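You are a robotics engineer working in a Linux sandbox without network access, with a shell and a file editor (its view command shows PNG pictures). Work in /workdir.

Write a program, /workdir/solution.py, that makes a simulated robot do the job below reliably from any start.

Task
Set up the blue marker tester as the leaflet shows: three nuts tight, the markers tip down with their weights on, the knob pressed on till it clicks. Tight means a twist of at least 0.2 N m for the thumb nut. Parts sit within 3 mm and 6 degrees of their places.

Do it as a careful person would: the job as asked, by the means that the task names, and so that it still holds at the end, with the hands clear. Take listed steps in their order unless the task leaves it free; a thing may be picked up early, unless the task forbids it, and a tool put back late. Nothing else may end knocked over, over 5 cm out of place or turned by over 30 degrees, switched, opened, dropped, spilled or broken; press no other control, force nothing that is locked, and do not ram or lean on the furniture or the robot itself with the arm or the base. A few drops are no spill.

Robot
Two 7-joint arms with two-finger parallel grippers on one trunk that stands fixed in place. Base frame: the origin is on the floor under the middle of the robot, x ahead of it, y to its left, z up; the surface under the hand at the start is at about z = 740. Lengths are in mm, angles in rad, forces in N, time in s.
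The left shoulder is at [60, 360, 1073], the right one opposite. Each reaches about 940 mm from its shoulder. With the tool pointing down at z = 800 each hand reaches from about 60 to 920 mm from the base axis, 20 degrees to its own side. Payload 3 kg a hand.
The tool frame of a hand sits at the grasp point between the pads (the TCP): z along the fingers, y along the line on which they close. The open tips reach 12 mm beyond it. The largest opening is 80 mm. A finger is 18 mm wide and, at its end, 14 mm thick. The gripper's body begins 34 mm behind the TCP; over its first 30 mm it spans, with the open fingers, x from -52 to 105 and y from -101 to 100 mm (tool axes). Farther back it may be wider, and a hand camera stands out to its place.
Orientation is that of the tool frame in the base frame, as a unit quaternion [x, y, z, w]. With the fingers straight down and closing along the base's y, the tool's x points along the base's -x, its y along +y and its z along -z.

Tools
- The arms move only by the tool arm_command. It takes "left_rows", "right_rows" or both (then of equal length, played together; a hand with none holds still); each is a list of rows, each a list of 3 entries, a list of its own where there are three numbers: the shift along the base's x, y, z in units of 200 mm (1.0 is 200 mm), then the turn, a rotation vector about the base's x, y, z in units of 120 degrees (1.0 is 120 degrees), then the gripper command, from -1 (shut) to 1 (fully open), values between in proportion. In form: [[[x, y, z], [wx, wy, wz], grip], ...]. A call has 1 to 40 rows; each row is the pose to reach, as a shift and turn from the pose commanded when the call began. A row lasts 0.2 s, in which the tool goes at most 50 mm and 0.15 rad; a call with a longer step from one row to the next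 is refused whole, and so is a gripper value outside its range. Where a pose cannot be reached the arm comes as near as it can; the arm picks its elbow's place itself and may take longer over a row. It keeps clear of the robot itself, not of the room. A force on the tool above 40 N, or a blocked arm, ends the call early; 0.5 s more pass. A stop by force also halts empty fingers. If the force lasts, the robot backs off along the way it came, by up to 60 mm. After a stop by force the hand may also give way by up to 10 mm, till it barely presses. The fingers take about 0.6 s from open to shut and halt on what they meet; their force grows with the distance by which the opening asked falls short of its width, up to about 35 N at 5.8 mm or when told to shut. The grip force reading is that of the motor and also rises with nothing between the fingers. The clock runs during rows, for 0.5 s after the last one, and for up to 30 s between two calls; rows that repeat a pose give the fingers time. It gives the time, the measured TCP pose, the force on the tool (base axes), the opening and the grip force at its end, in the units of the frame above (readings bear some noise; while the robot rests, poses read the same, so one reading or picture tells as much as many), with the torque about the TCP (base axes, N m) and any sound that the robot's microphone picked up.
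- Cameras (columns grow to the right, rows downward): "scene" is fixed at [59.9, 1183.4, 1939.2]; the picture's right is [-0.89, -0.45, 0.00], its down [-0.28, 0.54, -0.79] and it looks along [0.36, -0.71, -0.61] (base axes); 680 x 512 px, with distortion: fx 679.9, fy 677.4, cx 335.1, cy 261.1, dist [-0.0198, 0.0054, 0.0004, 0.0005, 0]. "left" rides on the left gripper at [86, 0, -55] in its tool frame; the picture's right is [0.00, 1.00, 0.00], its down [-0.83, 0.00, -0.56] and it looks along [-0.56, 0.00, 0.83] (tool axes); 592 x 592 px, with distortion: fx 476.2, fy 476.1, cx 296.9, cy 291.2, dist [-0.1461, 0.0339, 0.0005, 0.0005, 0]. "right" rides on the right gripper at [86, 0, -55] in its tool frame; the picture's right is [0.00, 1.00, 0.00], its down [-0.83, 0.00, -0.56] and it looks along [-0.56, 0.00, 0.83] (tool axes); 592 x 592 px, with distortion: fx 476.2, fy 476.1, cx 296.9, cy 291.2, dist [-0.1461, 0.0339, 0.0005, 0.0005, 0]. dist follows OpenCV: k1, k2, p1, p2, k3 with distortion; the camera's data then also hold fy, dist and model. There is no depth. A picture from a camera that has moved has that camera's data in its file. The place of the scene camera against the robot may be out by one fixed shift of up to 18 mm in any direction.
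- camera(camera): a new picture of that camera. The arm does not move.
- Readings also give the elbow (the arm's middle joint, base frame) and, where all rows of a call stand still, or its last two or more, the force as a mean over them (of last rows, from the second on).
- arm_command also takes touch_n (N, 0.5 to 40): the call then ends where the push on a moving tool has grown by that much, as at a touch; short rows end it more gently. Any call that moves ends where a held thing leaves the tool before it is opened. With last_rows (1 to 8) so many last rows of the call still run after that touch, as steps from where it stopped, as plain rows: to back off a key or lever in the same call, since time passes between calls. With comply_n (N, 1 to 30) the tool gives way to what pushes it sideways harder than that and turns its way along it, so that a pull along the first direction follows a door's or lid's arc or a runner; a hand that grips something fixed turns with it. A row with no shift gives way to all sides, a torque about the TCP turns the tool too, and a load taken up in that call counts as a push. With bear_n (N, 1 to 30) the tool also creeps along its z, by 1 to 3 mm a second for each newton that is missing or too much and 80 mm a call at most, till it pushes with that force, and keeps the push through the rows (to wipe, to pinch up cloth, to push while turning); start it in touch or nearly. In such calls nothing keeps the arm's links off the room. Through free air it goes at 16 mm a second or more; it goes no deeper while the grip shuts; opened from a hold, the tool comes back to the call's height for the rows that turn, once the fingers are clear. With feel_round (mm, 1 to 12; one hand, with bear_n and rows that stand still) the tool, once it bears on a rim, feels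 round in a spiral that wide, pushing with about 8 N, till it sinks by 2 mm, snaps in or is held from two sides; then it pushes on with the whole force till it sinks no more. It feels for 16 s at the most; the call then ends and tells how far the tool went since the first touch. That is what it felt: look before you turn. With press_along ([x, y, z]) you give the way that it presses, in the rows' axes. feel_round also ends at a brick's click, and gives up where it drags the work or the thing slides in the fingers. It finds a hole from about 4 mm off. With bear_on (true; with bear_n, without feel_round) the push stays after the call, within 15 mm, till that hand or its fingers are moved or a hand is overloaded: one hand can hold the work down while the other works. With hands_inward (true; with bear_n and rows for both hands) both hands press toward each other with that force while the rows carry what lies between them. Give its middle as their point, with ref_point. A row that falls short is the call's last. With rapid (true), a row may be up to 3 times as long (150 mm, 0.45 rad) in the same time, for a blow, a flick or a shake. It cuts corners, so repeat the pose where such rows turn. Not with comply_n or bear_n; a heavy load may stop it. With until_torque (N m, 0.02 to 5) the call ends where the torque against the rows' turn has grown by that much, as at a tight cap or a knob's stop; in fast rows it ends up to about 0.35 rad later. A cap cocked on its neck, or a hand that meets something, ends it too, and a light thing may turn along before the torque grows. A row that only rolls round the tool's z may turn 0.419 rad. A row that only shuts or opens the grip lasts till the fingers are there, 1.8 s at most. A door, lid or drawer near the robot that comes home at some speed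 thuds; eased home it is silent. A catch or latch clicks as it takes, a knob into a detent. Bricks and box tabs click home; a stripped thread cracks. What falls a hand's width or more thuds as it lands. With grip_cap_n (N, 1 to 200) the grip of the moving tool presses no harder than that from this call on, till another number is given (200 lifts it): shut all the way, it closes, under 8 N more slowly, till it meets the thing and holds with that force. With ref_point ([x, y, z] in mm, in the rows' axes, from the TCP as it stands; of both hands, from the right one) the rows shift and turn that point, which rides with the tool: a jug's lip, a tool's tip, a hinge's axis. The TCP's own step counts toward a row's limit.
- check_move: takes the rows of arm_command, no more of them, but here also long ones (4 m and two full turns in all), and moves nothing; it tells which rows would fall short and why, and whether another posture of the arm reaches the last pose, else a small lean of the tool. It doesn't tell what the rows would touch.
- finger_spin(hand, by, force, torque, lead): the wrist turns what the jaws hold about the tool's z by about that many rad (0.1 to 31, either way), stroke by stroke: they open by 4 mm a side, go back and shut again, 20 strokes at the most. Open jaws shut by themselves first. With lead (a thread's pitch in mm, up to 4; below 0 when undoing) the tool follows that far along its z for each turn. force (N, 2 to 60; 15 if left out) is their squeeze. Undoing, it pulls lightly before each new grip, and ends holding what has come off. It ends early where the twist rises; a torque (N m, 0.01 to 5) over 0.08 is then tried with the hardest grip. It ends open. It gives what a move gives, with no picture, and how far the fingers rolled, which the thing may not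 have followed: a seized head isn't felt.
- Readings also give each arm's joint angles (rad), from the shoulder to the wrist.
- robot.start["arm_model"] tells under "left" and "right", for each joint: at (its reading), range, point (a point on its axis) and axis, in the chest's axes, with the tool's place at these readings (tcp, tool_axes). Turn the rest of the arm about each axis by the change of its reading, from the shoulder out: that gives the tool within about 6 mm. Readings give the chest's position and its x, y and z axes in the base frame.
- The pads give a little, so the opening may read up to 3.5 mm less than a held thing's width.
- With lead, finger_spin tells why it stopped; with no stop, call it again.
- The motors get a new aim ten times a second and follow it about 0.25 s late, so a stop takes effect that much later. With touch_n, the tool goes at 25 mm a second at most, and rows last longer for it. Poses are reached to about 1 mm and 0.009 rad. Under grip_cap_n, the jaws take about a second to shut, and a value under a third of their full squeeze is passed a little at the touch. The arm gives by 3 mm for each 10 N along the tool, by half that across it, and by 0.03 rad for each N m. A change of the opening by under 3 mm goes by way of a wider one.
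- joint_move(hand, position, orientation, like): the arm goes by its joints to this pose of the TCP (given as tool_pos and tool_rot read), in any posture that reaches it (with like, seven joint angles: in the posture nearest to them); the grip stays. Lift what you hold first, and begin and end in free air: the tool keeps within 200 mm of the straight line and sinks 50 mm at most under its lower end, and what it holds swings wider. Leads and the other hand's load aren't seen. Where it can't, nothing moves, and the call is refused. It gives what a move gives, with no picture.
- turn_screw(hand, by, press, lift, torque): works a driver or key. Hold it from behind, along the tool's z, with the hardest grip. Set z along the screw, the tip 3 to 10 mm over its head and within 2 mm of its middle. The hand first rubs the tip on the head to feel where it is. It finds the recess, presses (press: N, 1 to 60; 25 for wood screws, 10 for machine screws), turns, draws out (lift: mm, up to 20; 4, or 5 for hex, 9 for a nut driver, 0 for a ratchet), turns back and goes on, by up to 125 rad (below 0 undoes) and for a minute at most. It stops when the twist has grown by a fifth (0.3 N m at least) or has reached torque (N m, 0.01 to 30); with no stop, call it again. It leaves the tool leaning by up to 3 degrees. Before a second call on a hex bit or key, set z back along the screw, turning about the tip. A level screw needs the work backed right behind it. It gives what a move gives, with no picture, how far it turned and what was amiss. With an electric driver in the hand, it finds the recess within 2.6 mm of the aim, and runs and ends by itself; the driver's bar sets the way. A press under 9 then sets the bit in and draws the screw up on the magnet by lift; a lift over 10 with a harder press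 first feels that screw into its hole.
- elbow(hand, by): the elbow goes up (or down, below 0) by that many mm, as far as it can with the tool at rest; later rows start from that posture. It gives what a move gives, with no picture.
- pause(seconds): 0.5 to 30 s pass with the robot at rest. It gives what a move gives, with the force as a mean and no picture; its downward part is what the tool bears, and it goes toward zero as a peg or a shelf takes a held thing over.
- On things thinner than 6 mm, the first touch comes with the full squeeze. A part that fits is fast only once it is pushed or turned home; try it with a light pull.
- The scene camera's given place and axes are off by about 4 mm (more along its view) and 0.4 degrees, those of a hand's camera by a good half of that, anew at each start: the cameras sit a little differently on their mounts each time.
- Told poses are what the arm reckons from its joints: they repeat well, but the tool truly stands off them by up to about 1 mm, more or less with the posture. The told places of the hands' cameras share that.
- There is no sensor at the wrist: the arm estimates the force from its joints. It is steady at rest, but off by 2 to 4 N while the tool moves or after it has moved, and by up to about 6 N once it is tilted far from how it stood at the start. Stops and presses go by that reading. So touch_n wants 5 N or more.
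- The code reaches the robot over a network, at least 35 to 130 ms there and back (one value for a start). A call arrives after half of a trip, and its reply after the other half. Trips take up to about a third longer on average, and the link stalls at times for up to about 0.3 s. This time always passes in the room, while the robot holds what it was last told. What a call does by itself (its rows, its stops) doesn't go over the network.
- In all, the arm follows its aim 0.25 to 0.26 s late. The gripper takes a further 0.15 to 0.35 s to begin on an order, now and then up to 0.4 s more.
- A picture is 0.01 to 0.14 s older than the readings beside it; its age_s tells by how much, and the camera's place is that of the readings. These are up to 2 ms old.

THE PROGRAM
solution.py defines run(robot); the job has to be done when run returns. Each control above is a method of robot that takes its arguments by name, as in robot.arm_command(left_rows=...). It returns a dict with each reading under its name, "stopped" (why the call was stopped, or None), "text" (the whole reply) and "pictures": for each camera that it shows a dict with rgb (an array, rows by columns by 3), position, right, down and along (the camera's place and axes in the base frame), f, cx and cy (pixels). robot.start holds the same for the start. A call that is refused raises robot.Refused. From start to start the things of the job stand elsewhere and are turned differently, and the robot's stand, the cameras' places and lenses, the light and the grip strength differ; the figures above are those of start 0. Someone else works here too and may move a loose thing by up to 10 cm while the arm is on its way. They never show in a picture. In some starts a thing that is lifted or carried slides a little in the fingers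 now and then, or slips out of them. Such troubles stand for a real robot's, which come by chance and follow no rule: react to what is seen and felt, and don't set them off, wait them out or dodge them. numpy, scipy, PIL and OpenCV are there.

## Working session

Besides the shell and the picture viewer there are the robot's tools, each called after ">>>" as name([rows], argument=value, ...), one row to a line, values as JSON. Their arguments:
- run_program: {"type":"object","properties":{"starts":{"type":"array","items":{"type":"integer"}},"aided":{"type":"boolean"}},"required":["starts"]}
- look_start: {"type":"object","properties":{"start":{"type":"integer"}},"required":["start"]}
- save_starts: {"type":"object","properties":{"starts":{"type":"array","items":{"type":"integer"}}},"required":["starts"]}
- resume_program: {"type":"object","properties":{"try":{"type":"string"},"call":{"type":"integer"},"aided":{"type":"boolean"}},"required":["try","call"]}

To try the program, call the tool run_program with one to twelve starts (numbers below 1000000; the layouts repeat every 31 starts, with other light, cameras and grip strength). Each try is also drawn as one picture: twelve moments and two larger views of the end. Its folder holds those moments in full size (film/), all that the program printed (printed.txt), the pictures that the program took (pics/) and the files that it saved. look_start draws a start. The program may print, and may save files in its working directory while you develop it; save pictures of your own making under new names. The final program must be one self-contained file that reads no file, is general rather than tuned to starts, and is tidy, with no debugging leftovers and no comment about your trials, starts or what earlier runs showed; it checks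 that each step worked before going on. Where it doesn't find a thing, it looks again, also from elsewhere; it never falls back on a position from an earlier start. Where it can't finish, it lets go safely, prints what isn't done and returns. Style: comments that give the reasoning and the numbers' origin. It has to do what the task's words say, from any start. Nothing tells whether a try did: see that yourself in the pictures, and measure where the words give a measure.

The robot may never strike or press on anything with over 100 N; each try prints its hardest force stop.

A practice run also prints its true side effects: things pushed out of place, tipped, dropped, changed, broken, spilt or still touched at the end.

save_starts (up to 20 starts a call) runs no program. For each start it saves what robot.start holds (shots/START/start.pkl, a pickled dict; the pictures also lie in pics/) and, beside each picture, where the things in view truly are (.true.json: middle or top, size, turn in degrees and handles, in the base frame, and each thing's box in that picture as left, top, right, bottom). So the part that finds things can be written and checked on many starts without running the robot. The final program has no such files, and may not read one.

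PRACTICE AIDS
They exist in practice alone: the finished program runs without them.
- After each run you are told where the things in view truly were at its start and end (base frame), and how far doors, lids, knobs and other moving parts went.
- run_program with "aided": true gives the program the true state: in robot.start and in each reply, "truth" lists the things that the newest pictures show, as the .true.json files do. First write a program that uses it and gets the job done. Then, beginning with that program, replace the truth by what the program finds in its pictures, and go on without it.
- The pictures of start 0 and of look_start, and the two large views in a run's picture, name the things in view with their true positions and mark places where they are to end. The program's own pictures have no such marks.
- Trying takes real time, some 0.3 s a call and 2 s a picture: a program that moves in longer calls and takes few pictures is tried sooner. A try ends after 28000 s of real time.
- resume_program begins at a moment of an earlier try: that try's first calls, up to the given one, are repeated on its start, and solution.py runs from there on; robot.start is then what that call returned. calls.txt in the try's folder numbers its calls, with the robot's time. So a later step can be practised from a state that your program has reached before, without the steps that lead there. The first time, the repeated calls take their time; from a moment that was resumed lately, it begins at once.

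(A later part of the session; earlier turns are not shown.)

```bash
cd /workdir; cat src/s7_arm.py; cat foot.py; cat build.sh
```

```text
# ---------------------------------------------------------------- the arms

ROW_SHIFT, ROW_TURN = 45, 0.14  # mm and radians per row, a little under the robot's limits
ROW_ROLL = 0.4                  # the same for a row that only rolls about the fingers
SLOW_ROLL = 0.065               # at this pace the torque reads true to 0.05 N m
TOUCH = 8                       # N; the force reading is off by up to 4 N in motion
ALOFT = 1060                    # a height at which a hand is clear of everything


class Trouble(Exception):
    """Something didn't go as planned; the scene has to be looked at again."""


class Hands:
    """The two arms and their latest readings."""

    def __init__(self, robot):
        self.robot, self.readings = robot, robot.start
        self.clicked = False
        self.arms = {side: Arm(self, side) for side in SIDES}

    def drive(self, paths, **options):
        """Plays rows of (pose, opening) for one arm or both. Gives the reason of a stop, or None."""
        origins = {arm: arm.pose for arm in paths}
        length = max(map(len, paths.values()))
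        for first in range(0, length, 40):
            rows = {}
            for arm, path in paths.items():
                origin = origins[arm]
                piece = (path + path[-1:] * length)[first:min(first + 40, length)]
                rows[arm.side + '_rows'] = [[((pose.p - origin.p) / 200).tolist(),
                                             (turn_vector(pose.R @ origin.R.T) / np.radians(120)).tolist(),
                                             min(float(opening), 80) / 40 - 1] for pose, opening in piece]
                origins[arm], arm.opening = piece[-1]
            try:
                self.readings = self.robot.arm_command(**rows, **options)
            except self.robot.Refused as refusal:
                raise Trouble(f'a move was refused: {refusal}') from None
            self.clicked |= bool(re.search('heard:.*(snap|click)', self.readings['text']))
            if self.readings['stopped']:
                return self.readings['stopped']
        return None

    def use(self, side, room):
        """One arm works at a time; the other waits well to its own side."""
        for arm in self.arms.values():
            if arm.side != side:
                arm.park(room)
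        return self.arms[side]


class Arm:
    def __init__(self, hands, side):
        self.hands, self.side = hands, side
        self.opening = self.width           # as last told
        self.mount, self.cast = None, None  # of its camera, once they are measured
        self.thing, self.held = None, None  # what it holds, and that thing's pose in the tool frame
        self.grasp, self.source = None, None  # how it took that thing, and from where

    def reading(self, name):
        return self.hands.readings[f'{self.side}_{name}']

    @property
    def pose(self):
        return Pose(self.reading('tool_pos'), Rotation.from_quat(self.reading('tool_rot')).as_matrix())

    @property
    def width(self):
        return self.reading('grip_width')

    @property
    def load(self):
        """The pose of what it holds."""
        return self.pose @ self.held

    @property
    def bulk(self):
        """Points on what it holds, in the tool frame, or None."""
        return self.held(self.thing.kind.shape.skin(4)) if self.thing else None

    def carrying(self, pose):
        """The tool pose that gives this pose to what it holds."""
        return pose @ self.held.inverse()

    def leg(self, start, end, step=ROW_SHIFT, opening=None):
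        """The rows of a straight move."""
        length, angle = sweep(self.side, start, end)
        count = int(max(length / step, angle / ROW_TURN)) + 1
        return [(Pose(p, R), self.opening if opening is None else opening)
                for p, R in zip(*between(self.side, start, end, np.arange(1, count + 1) / count))]

    def play(self, rows, **options):
        """Plays rows; only a stop that the options ask for is no trouble."""
        stop = self.hands.drive({self: rows}, **options)
        if self.thing and ('left the tool' in (stop or '') or not self.grips(self.thing.kind)):
            name, self.thing = self.thing.kind.name, None
            raise Trouble(f'the {name} slipped out of the {self.side} hand')
        if stop and (not options or 'passed its limit' in stop):
            raise Trouble(f'the {self.side} arm met something: {stop}')
        return stop

    def grips(self, kind):
        """The pads give, so the opening reads up to 3.5 mm less than what they hold."""
        return kind.width - 4.5 < self.width < kind.width + 3

    def move(self, end, step=20):
        rows = self.leg(self.pose, end, step)
        self.play(rows + rows[-1:])

    def feel(self, *corners, force=TOUCH):
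        """Goes slowly from corner to corner, and tells whether it met something on the way."""
        rows = [row for start, end in zip(corners, corners[1:]) for row in self.leg(start, end, 5)]
        return bool(self.play(rows + rows[-1:], touch_n=force))

    def regrip_rows(self, start, angle):
        """The rows that let go of a nut, roll back by the angle and grip it again."""
        wide = NUT.width + RELEASE
        back = roll_rows(start, angle, wide, ROW_ROLL)
        return [(start, wide), *back, (back[-1][0], 0)]

    def run_down(self, angle, strokes):
        """Turns a nut down the free part of its thread."""
        down = roll_rows(self.pose, -angle, 0, ROW_ROLL)
        self.play((down + down[-1:] + self.regrip_rows(down[-1][0], angle)) * strokes)

    def twist(self, angle, torque):
        """One stroke on a nut, slow enough for the torque to read true. Tells whether it met the torque."""
        start = self.pose
        met = self.play(roll_rows(start, -angle, 0, SLOW_ROLL), until_torque=torque)
        self.play(self.regrip_rows(self.pose, sweep(self.side, start, self.pose)[1]))
        return bool(met)

    def set_fingers(self, opening):
        self.play([(self.pose, opening)])

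    def let_go(self):
        """Opens the fingers a little, and draws them off along their own line."""
        self.thing = None
        self.set_fingers(self.width + RELEASE + 1)
        self.move(self.pose.shifted(20 * approach(self.pose.R)), 8)

    def travel(self, room, end, opening=None):
        """Up, across and down. The arm lags, so it rests for a row or two at each corner."""
        start = self.pose
        widths = sorted([self.width, self.width if opening is None else opening])
        corners, rows = [start, *route(room, self.side, start, end, *widths, self.bulk), end], []
        for i, (here, there) in enumerate(zip(corners, corners[1:])):
            if i % 2:
                rows += self.leg(here, there, opening=opening)
            elif np.linalg.norm(there.p - here.p) > 0.5:
                rows += rows[-1:] + self.leg(here, there, 20, opening if i else None)
            else:
                continue
            rows += rows[-1:]
        self.play(rows)
        length, angle = sweep(self.side, self.pose, end)
        if length > 8 or angle > 0.08:
            raise Trouble(f'the {self.side} arm fell short of its aim by {length:.0f} mm')

    def land(self, room, end, beyond=0):
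        """Comes down to a pose, by touch wherever the hand is within 6 mm of something. Gives the mm that it fell short."""
        near = room.sinking(self.side, end.p[None], end.R[None], self.width, self.width, self.bulk)[0, 2]
        above = end.shifted(18 * approach(end.R))
        top = above.shifted(max(10, near - 12) * UP)
        self.travel(room, top)
        self.feel(top, above, end.shifted(-beyond * UP))
        return self.pose.p[2] - end.p[2]

    def park(self, room):
        place = Pose([400, 480 * SIDES[self.side], ALOFT], DOWN)
        if np.linalg.norm(self.pose.p - place.p) > 20:
            self.travel(room, place)

    def picture(self):
        return self.hands.robot.camera(camera=self.side)['pictures'][self.side], self.pose, self.width

    def view(self, picture, tool, width, *blind):
        return View(picture, tool @ self.mount, self.cast, [*map(tool, finger_hulls(width)), *blind])

    def look(self):
        return self.view(*self.picture())

    def look_past_load(self):
        """Takes a picture, and corrects from it how the part sits between the pads: they fix it across, but
        it may have slid down or swung between them. Gives the view of what lies beyond."""
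        kind, shot = self.thing.kind, self.picture()
        across = self.pose.R[:, 1]
        axes = np.array([unit(np.cross(across, UP)), across, approach(self.pose.R)]).T
        view = self.view(*shot).closer(self.load.p, kind.size + 20, 2.5)
        poses, prices = [fit(kind.shape, self.load, [view], [1, 0.15, 0.8, 0.4, 0.8, 0.4], WIDE, axes=axes)[0]], [0]
        for slide, swung in itertools.product((0, 5, 10), (0, -9, 9)):
            start = self.pose.shifted(-slide * UP) @ Pose(R=turn([0, np.radians(swung), 0])) @ self.held
            poses.append(fit(kind.shape, start, [view], [1, 0.15, 2, 0.4, 3, 0.4], WIDE, axes=axes)[0])
            # One view confuses slide and swing a little, so a fit that has moved must be clearly better.
            prices.append(0.06 + 0.005 * slide + 0.004 * abs(swung))
        proofs = [borne_out(kind.shape, pose, view) for pose in poses]
        scores = np.array([proof.sum() for proof in proofs]) / max(map(len, proofs)) - prices
        if scores.max() > SEEN:
            self.held = self.pose.inverse() @ poses[np.argmax(scores)]
        return self.view(*shot, self.load(kind.shape.skin(4)))


def roll_rows(start, angle, opening, step):
    """The rows of a turn about the vertical. Only a hand that stands straight may roll faster than it turns."""
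    axis, step = (-start.axis, step) if start.tilt > 178.5 else (UP, min(step, ROW_TURN))
    return [(Pose(start.p, turn(a * axis) @ start.R), opening) for a in np.linspace(0, angle, int(abs(angle) / step) + 2)[1:]]


def looking_from(side, eye, yaw, pitch):
    """The tool pose that puts the camera at eye, or as near to it as the arm reaches."""
    R = about_z(yaw) @ turn([0, np.radians(pitch), 0]) @ DOWN
    return within_reach(side, Pose(eye - R @ NOMINAL_MOUNT.p, R), SPAN - 10)


# ================================================================ DEV FOOTER
import pickle, time, traceback
np.set_printoptions(precision=1, suppress=True, linewidth=220)
LOG = open('log.txt', 'w')
SHOTS, STATE = [], dict(truth=None, job=None, calls=0, tag='', pics=0)
TRUE = {'ring': 'thrust ring', 'nut': 'thumb nut', 'bush': 'guide bush', 'weight': 'load weight', 'knob': 'knob', 'disc': 'test disc',
        'bar': 'bridge bar', 'marker': 'test marker', 'pillar': 'pillar', 'board': 'board', 'tester': 'tester'}
def log(*a):
    job = STATE['job']
    print(f"[{job.hands.readings['time'] if job else 0:6.1f} c{STATE['calls']}]", *a, file=LOG, flush=True)
def fp(p): return 'None' if p is None else f'{p.p} T{p.tilt:.1f}'
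def vs_truth(kind, pose):
    ts = [t for t in STATE['truth'] or [] if TRUE[kind.name] in t['name']]
    if pose is None or not ts: return ''
    t = min(ts, key=lambda t: np.linalg.norm(pose.p - t['centre']))
    return f" err {pose.p - t['centre']} trueT{t['tilt']}" if np.linalg.norm(pose.p - t['centre']) < 30 else ' (no truth)'
class Spy:
    def __init__(s, robot): s.r, s.start, s.Refused = robot, robot.start, robot.Refused
    def camera(s, **k):
        r = s.r.camera(**k); STATE['calls'] += 1; STATE['truth'] = r.get('truth'); return r
    def __getattr__(s, name):
        def call(**k):
            STATE['calls'] += 1
            r = getattr(s.r, name)(**k)
            h = 'left' if 'left_rows' in k or k.get('hand') == 'left' else 'right'
            extra = [l[:160] for l in r['text'].split('\n') if not l.startswith(('left_', 'right_', 'chest', 'time', 'right joints', 'left joints', 'truth', 'stopped in', 'stops so'))]
            opts = {a: b for a, b in k.items() if 'rows' not in a}
            print(f"      . {r['time']} c{STATE['calls']} {h[0]} n{len(k.get(h + '_rows', []))} {opts or ''} p{r[h + '_tool_pos']} F{r[h + '_contact_force']} T{r[h + '_torque']} w{r[h + '_grip_width']} g{r[h + '_finger_force']:.0f} e{r[h + '_elbow'][2]:.0f}",
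                  (r['stopped'] or '')[:110], extra or '', file=LOG, flush=True)
            return r
        return call
def wrap(owner, name, after=None, before=None):
    get = (lambda: owner[name]) if isinstance(owner, dict) else (lambda: getattr(owner, name))
    f = get()
    def g(*a, **k):
        if before: before(*a, **k)
        t = time.process_time(); r = f(*a, **k)
        if after: log(f'{name}:', after(r, *a, **k), f'({time.process_time() - t:.1f}s)')
        return r
    owner.__setitem__(name, g) if isinstance(owner, dict) else setattr(owner, name, g)
def pack(things): return [(t.kind.name, t.pose.p, t.pose.R, t.colour, t.lodged, t.fitted) for t in things]
def keep(r, arm):
    job = STATE['job']
    SHOTS.append(dict(hand=arm.side, pic={**r[0], 'rgb': cv2.imencode('.png', r[0]['rgb'])[1]}, tool=(r[1].p, r[1].R), width=r[2], truth=STATE['truth'], call=STATE['calls'],
                      things=pack(job.scene.things), held=arm.thing and (job.scene.things.index(arm.thing), arm.held.p, arm.held.R),
                      step=job.steps.index(job.undone[0]) if job.undone else 18))
    return f'#{len(SHOTS) - 1}'
def plan_text(p): return 'None' if not p else f'{p.side} price {p.price:.1f} pitch {p.grasp.pitch} at {p.grasp.tool.p} open {p.opening:.0f} pick {p.pick.p} lean {180 - p.pick.tilt:.0f} yaw {p.pick.yaw + 180:.0f} place {p.place.p} lean {180 - p.place.tilt:.0f} yaw {p.place.yaw + 180:.0f}'
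wrap(Arm, 'picture', keep)
wrap(Scene, 'take_stock', lambda r, s, v: ''.join(f'\n    {t.colour}{t.kind.name} {fp(t.pose)}' for t in s.things if not t.fitted or t is s.tester) + f'\n    missing {[k.name for k in s.missing(*MOVABLE)]}')
wrap(Scene, 'urgent', lambda r, s, st: [f'{t.kind.name} {fp(t.pose)}' for t in r])
wrap(Scene, 'refit', lambda r, s, t, v: f'{t.kind.name} {fp(r[0])} score {r[1]:.2f}')
wrap(Scene, 'drift', lambda r, s, *a: f'{r(s.tester.pose.p) - s.tester.pose.p} yaw {r.yaw:.2f}')
wrap(Scene, 'sight', lambda r, s, st, *a: f'goal {r[0].p} mouth {r[1]}')
wrap(Arm, 'look_past_load', lambda r, a: f'held {a.held.p} load {fp(a.load)}' + vs_truth(a.thing.kind, a.load), lambda a: log('   before: held', a.held.p, fp(a.load)))
wrap(Rake, 'plan', lambda r, k: r and f'{fp(r[0])} -> {fp(r[1])} part to {r[2]}')
wrap(Job, 'rake', None, lambda j, t, m, p: print('RAKE', t.kind.name, t.pose.p))
wrap(Job, 'examine', lambda r, j, a, t, *x, **k: f'{t.kind.name} was {fp(t.pose)} seen {fp(r)}' + vs_truth(t.kind, r))
wrap(Job, 'take', None, lambda j, t, p, **k: log('TAKE', t.colour + t.kind.name, fp(t.pose), plan_text(p)))
def gauged(r, j):
    T = j.scene.tester.pose; f = lambda p, g: '%+.1f %+.1f' % tuple((p - T([*g, 0]))[:2]); S = j.steps
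    print('G c', f(S[6].thing.pose.p, GUIDES[1]), *[f'| t {f(m.thing.pose([0, 0, -66]), m.at)}' + (f' w {f(w.thing.pose.p, w.at)} ={np.linalg.norm(w.thing.pose.p - j.scene.goal(w).p):.1f}' if w.thing else '') for m, w in zip(S[-6:-3], S[-3:])])
wrap(Job, 'gauge', gauged)
wrap(Scene, 'gauge', lambda r, s, v: f'{len(v)} views, unseen {[t.kind.name for t in r]}')
wrap(Job, 'levering', lambda r, j, s: np.round(r, 2).tolist())
wrap(Job, 'set_aside', None, lambda j, t, p: log('ASIDE', t.kind.name))
wrap(Job, 'perform', None, lambda j, s, **k: log('STEP', s.title))
wrap(Job, 'short', lambda r, j, a, s, h: f'{r} {a.pose.p - h.p}')
wrap(globals(), 'plan_strokes', lambda r, *a: f'{r[0]} {fp(r[1])} {r[2]}')
wrap(globals(), 'true_mount', lambda r, *a: f'{r[0].p} {r[1]:.2f}')
_init = Job.__init__
def _new(j, robot): _init(j, robot); STATE['job'] = j
Job.__init__ = _new
_print, _run = print, run
def print(*a, **k):
    if 'file' in k: return _print(*a, **k)
    log('PRINT', *a)
    if not str(a[0]).startswith('Fitted'): _print(f"t{STATE['job'].hands.readings['time']:.0f} c{STATE['calls']}", *[str(x)[:200] for x in a])
def run(robot):
    try:
        _run(Spy(robot))
    except Exception:
        _print(traceback.format_exc()[-1500:]); log(traceback.format_exc())
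    job = STATE['job']
    pickle.dump(dict(shots=SHOTS, ground=cv2.imencode('.png', (job.scene.ground - TABLE).astype(np.uint16))[1],
                     cams={s: (a.mount.p, a.mount.R, a.cast) for s, a in job.hands.arms.items() if a.mount}), open('shots.pkl', 'wb'))
#!/bin/sh
# ./build.sh -> with the logging footer; ./build.sh final -> without
cd /workdir
cat src/s*.py > solution.py
[ "$1" = final ] || cat foot.py >> solution.py
python -c "import ast;ast.parse(open('/workdir/solution.py').read())" && wc -l solution.py
```

```bash
cd /workdir; cat src/s3_kit.py src/s2_vision.py
```

```text
# ---------------------------------------------------------------- the kit

# All sizes are in mm, measured on the kit with the hand cameras. A part's origin is its middle, and
# its z points up once it is fitted.
TABLE = 740.0


@dataclass(eq=False)
class Kind:
    name: str
    shape: Shape
    count: int = 1
    tone: str = 'grey'
    width: float = 0       # across the place where it is gripped
    zone: tuple = (0, 0)   # the heights between which it can be gripped
    lean: float = 20       # degrees by which the hand may lean while it is fitted
    turned: bool = True    # the same from all sides
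    two_ended: bool = False

    def bottom(self):
        return self.shape.skin(4)[:, 2].min()

    def top(self):
        return self.shape.skin(4)[:, 2].max()

    def size(self):
        return np.linalg.norm(self.shape.skin(4), axis=1).max()


def pin(radius, low, high, x=0, y=0, chamfer=0):
    top = [(radius, high - chamfer), (radius - chamfer, high)] if chamfer else [(radius, high)]
    return Lathe([(0, low), (radius, low), *top, (0, high)], at=(x, y, 0))


def hole(radius, low, high, x=0, y=0):
    return Lathe([(0, low), (radius, low), (radius, high), (0, high)], at=(x, y, 0), cut=True)


# Places on the tester, from the middle of its top; x points away from the robot, y to the left.
SPINDLE, SHAFT = (0, 0), (-58, -82)
STUDS = (42, 88), (42, -88)
GUIDES = (42, 40), (42, 0), (42, -40)
SPINDLE_TOP, SHAFT_TOP, STUD_TOP = 40, 10, 90
TESTER = Kind('tester', Shape(
    Box((-79, -109, -40), (79, 109, 0)), pin(4, 0, SPINDLE_TOP, chamfer=1), pin(3, 0, SHAFT_TOP, *SHAFT),
    *(pin(4, 0, STUD_TOP, *stud, chamfer=1) for stud in STUDS),
    *(Box((80, y - 13, -40), (98, y + 13, -36)) for y in (-65, 65)),
    *(pin(5, -36, -32, 90, y) for y in (-65, 65)), step=4), tone='blue', turned=False)

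# The parts board with its pegs and the marker rack, from the middle of its top.
PILLAR_PEGS = [(50, y) for y in (-46, 0, 46)]
RACK_HOLES = [(100, y) for y in (-46, 0, 46)]
BOARD = Kind('board', Shape(
    Box((-125, -70, -10), (125, 70, 0)), Box((82, -70, 0), (118, 70, 48)),
    *(pin(radius, 0, 6, x, y) for x, radius in ((-100, 3.5), (-50, 7), (0, 7), (50, 3.5)) for y in (-46, 0, 46)),
    *(hole(9.5, 8, 48, *at) for at in RACK_HOLES), step=4), turned=False)

KNOB = Kind('knob', Shape(Lathe([(3, -9), (12.4, -9), (12.4, -5.9), (10.3, -5), (10.4, 7.3), (8.9, 9), (0, 9)])),
            tone='red', width=22, zone=(-5, 8), lean=15)
RING = Kind('ring', Shape(Lathe([(4.5, -4.3), (5.2, -5), (13.75, -5), (13.75, 5), (5.2, 5), (4.5, 4.3)])),
            tone='brown', width=27.5, zone=(-5, 5), lean=15, two_ended=True)
DISC_FACE = -5.3
DISC = Kind('disc', Shape(Lathe([(4.5, -10), (66, -10), (66, DISC_FACE), (15.6, DISC_FACE), (15.6, 9.8), (5.2, 9.8),
                                 (4.5, 9)]), step=3), width=31.2, zone=(-4, 10))
NUT = Kind('nut', Shape(Lathe([(4.3, -7.5), (8, -7.5), (8, -3.5), (13.2, -3.5), (13.2, 7.5), (5.1, 7.5), (4.3, 6.7)])),
           count=3, tone='yellow', width=26.4, zone=(-3.5, 7.5), lean=15)
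PILLAR = Kind('pillar', Shape(Lathe([(4.6, -35), (8.8, -35), (8.8, 35), (4.8, 35)])),
              count=2, width=17.8, zone=(-35, 35), lean=48, two_ended=True)
BAR = Kind('bar', Shape(Box((-18, -104, -5), (18, 104, 5)), *(hole(5.2, -5, 5, 0, y) for y in (-88, 88)),
                        *(hole(12, -5, 5, 0, y) for y in (-40, 0, 40)), step=3),
           width=36, zone=(-5, 5), lean=15, turned=False, two_ended=True)
BUSH = Kind('bush', Shape(Lathe([(8.4, -15), (11.2, -15), (11.2, 0.9), (13.9, 0.9), (13.9, 14.7), (10.1, 14.9), (8.4, 12.8)])),
            count=3, width=27.8, zone=(1, 15), lean=25)
MARKER = Kind('marker', Shape(Lathe([(0, -66), (0.8, -66), (2.2, -64), (2.2, -60), (2.9, -60), (5.1, -52), (5.3, -40), (7.7, -37),
                                     (7.75, -6.3), (7.75, 34), (7.7, 64), (6.7, 66), (0, 66)])),
              count=3, width=15.8, zone=(-37, 64), lean=48)
WEIGHT = Kind('weight', Shape(Lathe([(0, 0), (9, 0), (9, -14), (13, -14), (13, 13), (12.05, 14), (0, 14)])),
              count=3, width=26, zone=(-4, 13), lean=25)
SMALL_KINDS = KNOB, RING, NUT, BUSH, WEIGHT
PITCH = 1.25  # of the M8 threads

# Bush, marker and weight each have some play, so a loaded marker leans till all of it is used up. The weight
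# then stands LEAN mm off the middle of the guide, and more by LEVER for each mm that the tip is off the other way.
LEAN, LEVER = 2.8, 0.74


@dataclass(eq=False)
class Step:
    title: str
    kind: Kind
    at: tuple          # where on the tester
    seat: float        # the height of the part's middle over the tester's top, once it is home
    mouth: float       # the height of the top of what it goes onto or into
    mate: Kind = TESTER
    colour: str = ''
    thing: object = None  # the part, once it is home
    failures: int = 0

    @property
    def depth(self):
        """From where the part meets its mate to where it is home."""
        return self.mouth - self.seat - self.kind.bottom

    @property
    def left_over(self):
        """What remains of that after a push: a nut goes 3 mm onto its thread, and is turned the rest."""
        return self.depth - 3 if self.kind is NUT else 0

    def undo(self):
        self.thing.fitted, self.thing = False, None


def leaflet():
    """The leaflet's steps 2 to 10. It asks for the markers black, blue, red from the left."""
    hands, thirds = ('left', 'right'), ('left', 'middle', 'right')
    return [Step('the knob', KNOB, SHAFT, 9, SHAFT_TOP),
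            Step('the thrust ring', RING, SPINDLE, 5, SPINDLE_TOP),
            Step('the disc', DISC, SPINDLE, 20, SPINDLE_TOP),
            Step('the nut on the spindle', NUT, SPINDLE, 37.5, SPINDLE_TOP),
            *(Step(f'the {name} pillar', PILLAR, at, 35, STUD_TOP) for name, at in zip(hands, STUDS)),
            Step('the bar', BAR, GUIDES[1], 75, STUD_TOP),
            *(Step(f'the {name} nut', NUT, at, 87.5, STUD_TOP) for name, at in zip(hands, STUDS)),
            *(Step(f'the {name} bush', BUSH, at, 79, 80, BAR) for name, at in zip(thirds, GUIDES)),
            *(Step(f'the {colour} marker', MARKER, at, 82, 94, BUSH, colour) for colour, at in zip(('black', 'blue', 'red'), GUIDES)),
            *(Step(f'the {name} weight', WEIGHT, at, 148, 148, MARKER) for name, at in zip(thirds, GUIDES))]


# ---------------------------------------------------------------- the hand

# The hand camera's place on the hand, from the robot's description.
NOMINAL_MOUNT = Pose([86, 0, -55], np.array([[0, 1, 0], unit([-0.8277, 0, -0.5613]), unit([-0.5613, 0, 0.8277])]).T)


def finger_hulls(opening):
    """Corner points round each finger, in the tool frame."""
    sections = (9.2, 0, 14, 10), (9.2, 0, 15, -8), (11, 2, 28, -24), (13, 2, 30, -38)
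    return [np.array([(x, side * (opening / 2 + y), z) for half, inner, outer, z in sections
                      for x in (-half, half) for y in (inner, outer)]) for side in (1, -1)]


class FingerLines:
    """The edges of the finger tips that the hand's own camera sees well."""
    cut = False

    def __init__(self, opening):
        self.lines = [np.array(ends) * [1, side, 1] + [0, side * opening / 2, 0] for side in (1, -1) for ends in (
            [(9.12, 0.5, 9.16), (9.12, 8, 9.16)], [(9.12, 9.07, -4.6), (9.12, 9.07, 8.4)],
            [(9.12, 13.88, -4), (9.12, 13.88, 8.4)], [(-8.9, 1, -5.5), (-8.9, 7, -5.5)],
            [(-7, 8.28, -5.6), (7, 8.28, -5.6)])]

    def holds(self, points):
        return np.zeros(points.shape[:-1], bool)

    def edges(self, eye, step):
        return np.concatenate([line(start, end, step) for start, end in self.lines])


def true_mount(pictures, opening):
    """Each camera sits a few mm off its nominal place, too much for these fits. Where the fingers
    show in its pictures tells by how much."""
    views = [View(picture, NOMINAL_MOUNT) for picture in pictures]
    fingers = Shape(FingerLines(opening), step=1.0)
    starts = [Pose(shift) for shift in itertools.product(np.arange(-7.5, 8, 2.5), repeat=3)]
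    rough = max((fit(fingers, start, views[:1], [3, 3, 3, 0.2, 0.02, 0.2], (8, 5, 3)) for start in starts),
                key=lambda found: found[1])[0]
    pose, score = fit(fingers, Pose(rough.p), views, [3, 3, 3, 0.2, 0.02, 0.2])
    return pose.inverse() @ NOMINAL_MOUNT, score


# ---------------------------------------------------------------- pictures

FAINT = 0.028  # a step of this share of the brightness per pixel counts as half an edge
GRAINY = 2.5   # as does one of this many times the picture's median slope, which is its grain
WAYS = 8       # edge directions that are told apart

# Colours are read as log(red / green), log(blue / green), which shade leaves alone. The mat, the
# commonest colour in view, serves as grey card against each camera's cast: it lies this far from grey.
MAT_CHROMA = np.array([-0.17, -0.08])
# Hue (degrees), its tolerance and the least saturation, in that same plane.
TONES = {'yellow': (-80, 15, 0.3), 'brown': (-48, 17, 0.3), 'red': (0, 28, 0.35), 'blue': (118, 35, 0.18)}


def disc_kernel(radius):
    y, x = np.ogrid[-int(radius):int(radius) + 1, -int(radius):int(radius) + 1]
    return (np.hypot(x, y) <= radius).astype(np.uint8)


def grown(image, radius):
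    return cv2.dilate(image.astype(np.uint8) if image.dtype == bool else image, disc_kernel(radius)).astype(image.dtype)


def chroma_of(rgb):
    logs = np.log(cv2.GaussianBlur(rgb.astype(np.float32), (0, 0), 1.2) + 3)
    return logs[..., [0, 2]] - logs[..., [1]]


def colour_cast(pictures):
    """What grey looks like to a camera, from the commonest greenish colour in its pictures."""
    chroma = np.concatenate([chroma_of(picture['rgb'])[::4, ::4].reshape(-1, 2) for picture in pictures])
    counts, reds, blues = np.histogram2d(*chroma.T, bins=50, range=[(-0.55, -0.05), (-0.35, 0.15)])
    row, col = np.unravel_index(np.argmax(cv2.GaussianBlur(counts, (0, 0), 1.5)), counts.shape)
    return np.array([reds[row], blues[col]]) + 0.005 - MAT_CHROMA


def way_index(normals):
    return np.round(np.arctan2(normals[..., 1], normals[..., 0]) * WAYS / np.pi).astype(int) % WAYS


class View:
    """A picture with its camera (x right, y down, z along the view). blind: groups of points whose
    hulls block the view, as the fingers do."""

    def __init__(self, picture, camera, cast=(0, 0), blind=()):
        self.camera, self.cast = camera, np.float32(cast)
        self.focal = np.array([picture['f'], picture.get('fy', picture['f'])])
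        self.middle = np.array([picture['cx'], picture['cy']])
        self.lens = np.array(picture.get('dist', np.zeros(5)), float)
        self.rgb = cv2.GaussianBlur(picture['rgb'].astype(np.float32), (0, 0), 0.7)
        self.grain = np.median(np.linalg.norm(self.rgb[::3, 2:] - self.rgb[::3, :-2], axis=2)) / 2
        self.usable = np.zeros(self.rgb.shape[:2], bool)
        self.usable[4:-4, 4:-4] = True
        for points in blind:
            self.usable &= ~grown(self.hull(points), 3)

    @property
    def eye(self):
        return self.camera.p

    def closer(self, centre, reach, density=1.4):
        """The part within reach mm of a point, as a view of its own with that many pixels to the mm."""
        zoom = density * np.linalg.norm(centre - self.eye) / self.focal[0]
        half = int(reach * density)
        corner = np.c_[zoom * np.eye(2), half - zoom * self.project(centre)]
        part = View.__new__(View)
        part.camera, part.cast, part.lens = self.camera, self.cast, self.lens
        part.grain = self.grain * min(zoom, 1 / zoom)
        part.focal, part.middle = self.focal * zoom, corner @ np.r_[self.middle, 1]
        smooth = cv2.GaussianBlur(self.rgb, (0, 0), 0.7 * np.sqrt(max(zoom ** -2 - 1, 0.01)))
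        part.rgb = cv2.warpAffine(smooth, corner, (2 * half, 2 * half), borderMode=cv2.BORDER_REPLICATE)
        part.usable = cv2.warpAffine(self.usable.astype(np.uint8), corner, (2 * half, 2 * half)) > 0
        part.usable[[0, -1]] = part.usable[:, [0, -1]] = False
        return part

    def project(self, points):
        q = (np.asarray(points, float) - self.eye) @ self.camera.R
        xy = np.clip(q[..., :2] / np.maximum(q[..., 2:], 1.0), -1.5, 1.5)
        x, y = xy[..., 0], xy[..., 1]
        k1, k2, p1, p2, k3 = self.lens
        r2 = x * x + y * y
        radial = 1 + r2 * (k1 + r2 * (k2 + r2 * k3))
        return np.stack([x * radial + 2 * p1 * x * y + p2 * (r2 + 2 * x * x),
                         y * radial + 2 * p2 * x * y + p1 * (r2 + 2 * y * y)], -1) * self.focal + self.middle

    def pixel(self, image, uv):
        """The image's values at the nearest pixels; the border stands for all that lies outside."""
        col = np.clip(uv[..., 0] + 0.5, 0, image.shape[1] - 1).astype(int)
        row = np.clip(uv[..., 1] + 0.5, 0, image.shape[0] - 1).astype(int)
        return image[row, col]

    def shows(self, points):
        return self.pixel(self.usable, self.project(points))

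    def hull(self, points):
        mask = np.zeros(self.usable.shape, np.uint8)
        return cv2.fillConvexPoly(mask, cv2.convexHull(self.project(points).round().astype(np.int32)), 1) > 0

    def normals(self, points, ways, uv):
        return unit(self.project(points + 0.1 * ways) - uv)[..., ::-1] * [1, -1]

    def outline(self, shape, pose, cover=None):
        """The shape's edge points that this picture can show, their pixels, and the normals there."""
        points, ways = shape.edges(pose, self.eye)
        uv = self.project(points)
        shown = self.pixel(self.usable, uv)
        if cover is not None:
            shown &= ~cover.hides(points, self.eye)
        return points[shown], uv[shown], self.normals(points, ways, uv)[shown]

    def chroma(self):
        return chroma_of(self.rgb) - self.cast

    def tone(self, name):
        """Which pixels have this colour."""
        if name == 'mat':
            return np.linalg.norm(self.chroma - MAT_CHROMA, axis=2) < 0.07
        saturation = np.linalg.norm(self.chroma, axis=2)
        if name == 'grey':
            return (saturation < 0.2) & ~self.tone('mat')
        hue, tolerance, least = TONES[name]
        hues = np.degrees(np.arctan2(self.chroma[..., 1], self.chroma[..., 0]))
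        return (np.abs(hues - hue) < tolerance) & (saturation > least)

    def sharpness(self, slope, level):
        return slope ** 2 / (slope ** 2 + (FAINT * (level + 15)) ** 2 + (GRAINY * self.grain) ** 2)

    def crests(self):
        """Per pixel, how clear an edge runs through it, and the angle of its normal."""
        level = cv2.blur(self.rgb.mean(2), (9, 9))
        gx, gy = (cv2.Sobel(self.rgb, cv2.CV_32F, *order) / 8 for order in ((1, 0), (0, 1)))
        xx, xy, yy = (gx * gx).sum(2), (gx * gy).sum(2), (gy * gy).sum(2)
        slope, angle = np.sqrt(np.hypot(xx - yy, 2 * xy)), 0.5 * np.arctan2(2 * xy, xx - yy)
        rows, cols = np.indices(slope.shape, np.float32)
        beside = [cv2.remap(slope, cols + k * np.cos(angle), rows + k * np.sin(angle), cv2.INTER_LINEAR) for k in (-1, 1)]
        return self.sharpness(slope, level) * (slope >= np.maximum(*beside)), angle

    def nearest_edges(self, uv, normals, reach):
        """How far along each normal the best edge lies (pixels), and how clear it is (0 to 1)."""
        offsets = np.arange(-np.ceil(reach) - 1.5, np.ceil(reach) + 1.6, 0.5)
        at = (uv[:, None] + normals[:, None] * offsets[:, None]).astype(np.float32)
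        along = (normals[:, None, ::-1] * [1, -1]).astype(np.float32)
        strips = [cv2.remap(self.rgb, at + k * along, None, cv2.INTER_LINEAR) for k in (-1, 0, 1)]
        profile = sum(strips) / 3
        level = profile.mean((1, 2))[:, None]
        slope = np.linalg.norm(profile[:, 2:] - profile[:, :-2], axis=2)
        crosswise = np.linalg.norm(strips[2] - strips[0], axis=2)[:, 2:-2] / 2
        before, peak, after = slope[:, :-2], slope[:, 1:-1], slope[:, 2:]
        place = offsets[2:-2] + 0.25 * (after - before) / np.maximum(2 * peak - before - after, 1e-6)
        clear = self.sharpness(np.maximum(peak - 1.5 * crosswise, 0), level) * ((peak >= before) & (peak > after))
        best = np.argmax(clear * (peak / (level + 15) + 0.3) * np.exp(-(offsets[2:-2] / reach) ** 2), axis=1)
        rows = np.arange(len(uv))
        return np.clip(place[rows, best], -reach - 1, reach + 1), clear[rows, best]


def motion(view, points, uv, normals, centre):
    """How far the points' pixels move along their normals for small shifts of, and turns about, the centre."""
    shift = np.stack([((view.project(points + 0.01 * e) - uv) * normals).sum(1) * 100 for e in np.eye(3)], 1)
    return np.c_[shift, np.cross(points - centre, shift)]


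def fit(shape, pose, views, doubt, reaches=(4, 3, 2, 1.5, 1.5), cover=None, axes=np.eye(3)):
    """Moves the shape till its edges lie on those of the pictures. doubt: how far the shifts along the axes
    (mm) and the turns about them (degrees) may be off at the outset. Gives the pose and the share of the edges found."""
    frame = np.kron(np.eye(2), axes)
    weight = frame / (np.r_[doubt[:3], np.radians(doubt[3:])] + 1e-5) ** 2 @ frame.T
    moved, score = np.zeros(6), 0.0
    for reach in reaches:
        rows = []
        for view in views:
            points, uv, normals = view.outline(shape, pose, cover)
            if len(points) >= 8:
                # Neighbouring points share their errors, so a view weighs as 30 points at the most.
                rows.append(np.c_[motion(view, points, uv, normals, pose.p), *view.nearest_edges(uv, normals, reach),
                                  np.full(len(points), min(1, 30 / len(points)))])
        if not rows:
            return pose, 0.0
        rows = np.concatenate(rows)
        slope, (gap, clear, share) = rows[:, :6], rows[:, 6:].T
        step = np.zeros(6)
        for _ in range(4):
            agree = share * clear / (1 + ((gap - slope @ step) / (0.5 * reach)) ** 2) ** 2
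            step = np.linalg.solve(slope.T @ (slope * agree[:, None]) + weight, slope.T @ (gap * agree) - weight @ moved)
        moved += step
        pose = Pose(pose.p + step[:3], turn(step[3:]) @ pose.R)
        score = np.mean(clear * np.exp(-(gap - slope @ step) ** 2))
    return pose, score


def borne_out(shape, pose, view):
    """For each patch of 4 pixels that the shape's edges cross, how well the picture shows an edge there.
    Unlike a fit's score, this doesn't count it many times if several rims fall on one line."""
    _, uv, normals = view.outline(shape, pose)
    if len(uv) < 8:
        return np.zeros(1)
    gap, clear = view.nearest_edges(uv, normals, 1.5)
    patches = np.unique(uv // 4, axis=0, return_inverse=True)[1].ravel()
    best = np.zeros(patches.max() + 1)
    np.maximum.at(best, patches, clear * np.exp(-gap ** 2))
    return best
```

```bash
cd /workdir; grep -v '^      \. ' runs/037_start16/log.txt | grep -n 'weight\|PRINT' | cut -c1-230 | head -60
```

```text
39:    weight [ 799.  -182.4  754. ] T0.0
40:    weight [485.9  31.  754. ] T0.0
41:    weight [ 590.9 -180.9  753. ] T90.0
43:[  23.2 c20] urgent: ['ring [839.   78.7 745. ] T0.0', 'bar [ 554.9 -178.9  745. ] T0.0', 'weight [ 799.  -182.4  754. ] T0.0'] (35.9s)
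45:[  23.2 c20] PRINT RAKE ring [839.   78.7 745. ]
69:[ 126.7 c54] ASIDE weight
70:[ 126.7 c54] TAKE weight [ 590.9 -180.9  753. ] T90.0 left price 13.9 pitch -42 at [-3.7  0.  -1.3] open 40 pick [ 592.2 -181.   756.7] lean 48 yaw 176 place [478.  -52.6 756.6] lean 27 yaw 300
72:[ 136.8 c56] examine: weight was [ 590.9 -180.9  753. ] T90.0 seen [ 589.3 -180.4  753. ] T90.0 err [-0.7 -0.4 -0. ] trueT90 (0.3s)
74:[ 158.3 c67] examine: weight was [479.9 -56.2 754. ] T0.0 seen [481.6 -59.8 754. ] T0.0 err [ 0.6 -0.8  0. ] trueT180 (0.3s)
83:[ 182.8 c81] ASIDE weight
84:[ 182.8 c81] TAKE weight [ 799.  -182.4  754. ] T0.0 right price 4.5 pitch 3 at [ 0.   0.  16.5] open 40 pick [ 799.  -182.4  770.5] lean 3 yaw 360 place [ 456.  -264.   770.5] lean 3 yaw 60
86:[ 188.7 c83] examine: weight was [ 799.  -182.4  754. ] T0.0 seen [ 798.8 -182.4  753.9] T0.0 err [ 1.8 -0.4 -0.1] trueT0 (0.2s)
88:[ 208.6 c94] examine: weight was [ 455.9 -263.1  754. ] T0.0 seen [ 456.  -264.2  754. ] T0.0 err [1.  0.8 0. ] trueT0 (0.2s)
103:[ 229.3 c109] PRINT Fitted the knob.
118:[ 253.8 c125] PRINT Fitted the thrust ring.
134:[ 278.6 c141] PRINT Fitted the disc.
156:[ 431.1 c185] PRINT Fitted the nut on the spindle.
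179:[ 467.6 c205] PRINT Fitted the left pillar.
195:[ 497.8 c221] PRINT Fitted the right pillar.
211:[ 522.2 c237] PRINT Fitted the bar.
233:[ 653.1 c280] PRINT Fitted the left nut.
261:[ 818.3 c338] PRINT Fitted the right nut.
283:[ 852.5 c358] PRINT Fitted the left bush.
298:[ 874.6 c374] PRINT Fitted the middle bush.
319:[ 930.3 c405] PRINT Fitted the right bush.
335:[ 957.1 c421] PRINT Fitted the black marker.
351:[ 982.5 c437] PRINT Fitted the blue marker.
367:[1008.5 c453] PRINT Fitted the red marker.
368:[1008.5 c453] STEP the left weight
376:[1021.4 c459] PRINT G c -0.4 -0.4 | t -0.3 +0.6 | t +0.2 +1.0 | t -0.2 +0.2
378:[1021.4 c459] TAKE weight [481.6 -59.8 754. ] T0.0 right price 1.0 pitch 0 at [0.  0.  4.8] open 40 pick [481.6 -59.8 758.8] lean 0 yaw 82 place [ 743.5 -150.9  932.8] lean 0 yaw 68
380:[1026.6 c461] examine: weight was [481.6 -59.8 754. ] T0.0 seen [482.2 -58.2 754. ] T0.0 err [1.2 0.8 0. ] trueT180 (0.2s)
402:[1086.6 c483] PRINT Looking again: the left weight doesn't go home.
428:    weight [ 456.  -264.2  754. ] T0.0
429:    weight [485.9  31.  754. ] T0.0
430:    weight [ 488.  -151.9  754. ] T0.0
433:[1117.2 c507] STEP the left weight
441:[1138.5 c514] PRINT G c -0.5 -0.4 | t +0.1 -0.2 | t +0.2 +1.0 | t +0.0 +0.3
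443:[1138.5 c514] TAKE weight [ 488.  -151.9  754. ] T0.0 right price 1.0 pitch 0 at [0.  0.  4.8] open 40 pick [ 488.  -151.9  758.8] lean 0 yaw 67 place [ 743.5 -150.9  932.8] lean 0 yaw 68
445:[1143.9 c516] examine: weight was [ 488.  -151.9  754. ] T0.0 seen [ 488.8 -152.1  754. ] T0.0 err [ 1.8 -0.1  0. ] trueT180 (0.2s)
467:[1203.9 c538] PRINT Looking again: the left weight doesn't go home.
493:    weight [ 456.  -264.2  754. ] T0.0
494:    weight [485.9  31.  754. ] T0.0
495:    weight [ 488.3 -152.9  754. ] T0.0
498:[1234.6 c562] STEP the left weight
506:[1255.7 c569] PRINT G c -0.3 -0.4 | t -0.1 -0.5 | t +0.1 +1.0 | t +0.1 +0.3
508:[1255.7 c569] TAKE weight [ 488.3 -152.9  754. ] T0.0 right price 1.0 pitch 0 at [0.  0.  4.8] open 40 pick [ 488.3 -152.9  758.8] lean 0 yaw 68 place [ 743.5 -150.9  932.8] lean 0 yaw 60
510:[1260.9 c571] examine: weight was [ 488.3 -152.9  754. ] T0.0 seen [ 488.6 -152.6  754. ] T0.0 err [1.6 0.4 0. ] trueT180 (0.2s)
532:[1320.8 c593] PRINT Looking again: the left weight doesn't go home.
558:    weight [ 456.  -264.2  754. ] T0.0
559:    weight [485.9  31.  754. ] T0.0
560:    weight [ 488.5 -151.4  754. ] T0.0
563:[1351.6 c617] STEP the left weight
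571:[1373.1 c624] PRINT G c -0.3 -0.4 | t +0.1 -0.2 | t -0.0 +1.1 | t +0.1 +0.4
573:[1373.1 c624] TAKE weight [ 488.5 -151.4  754. ] T0.0 right price 1.0 pitch 0 at [0.  0.  4.8] open 40 pick [ 488.5 -151.4  758.8] lean 0 yaw 68 place [ 743.5 -150.9  932.8] lean 0 yaw 60
575:[1378.3 c626] examine: weight was [ 488.5 -151.4  754. ] T0.0 seen [ 488.8 -151.3  754.2] T0.1 err [0.8 0.7 0.2] trueT180 (0.2s)
597:[1438.0 c648] PRINT Looking again: the left weight doesn't go home.
623:    weight [ 456.  -264.2  754. ] T0.0
624:    weight [485.9  31.  754. ] T0.0
625:    weight [ 488.3 -151.6  754. ] T0.0
```

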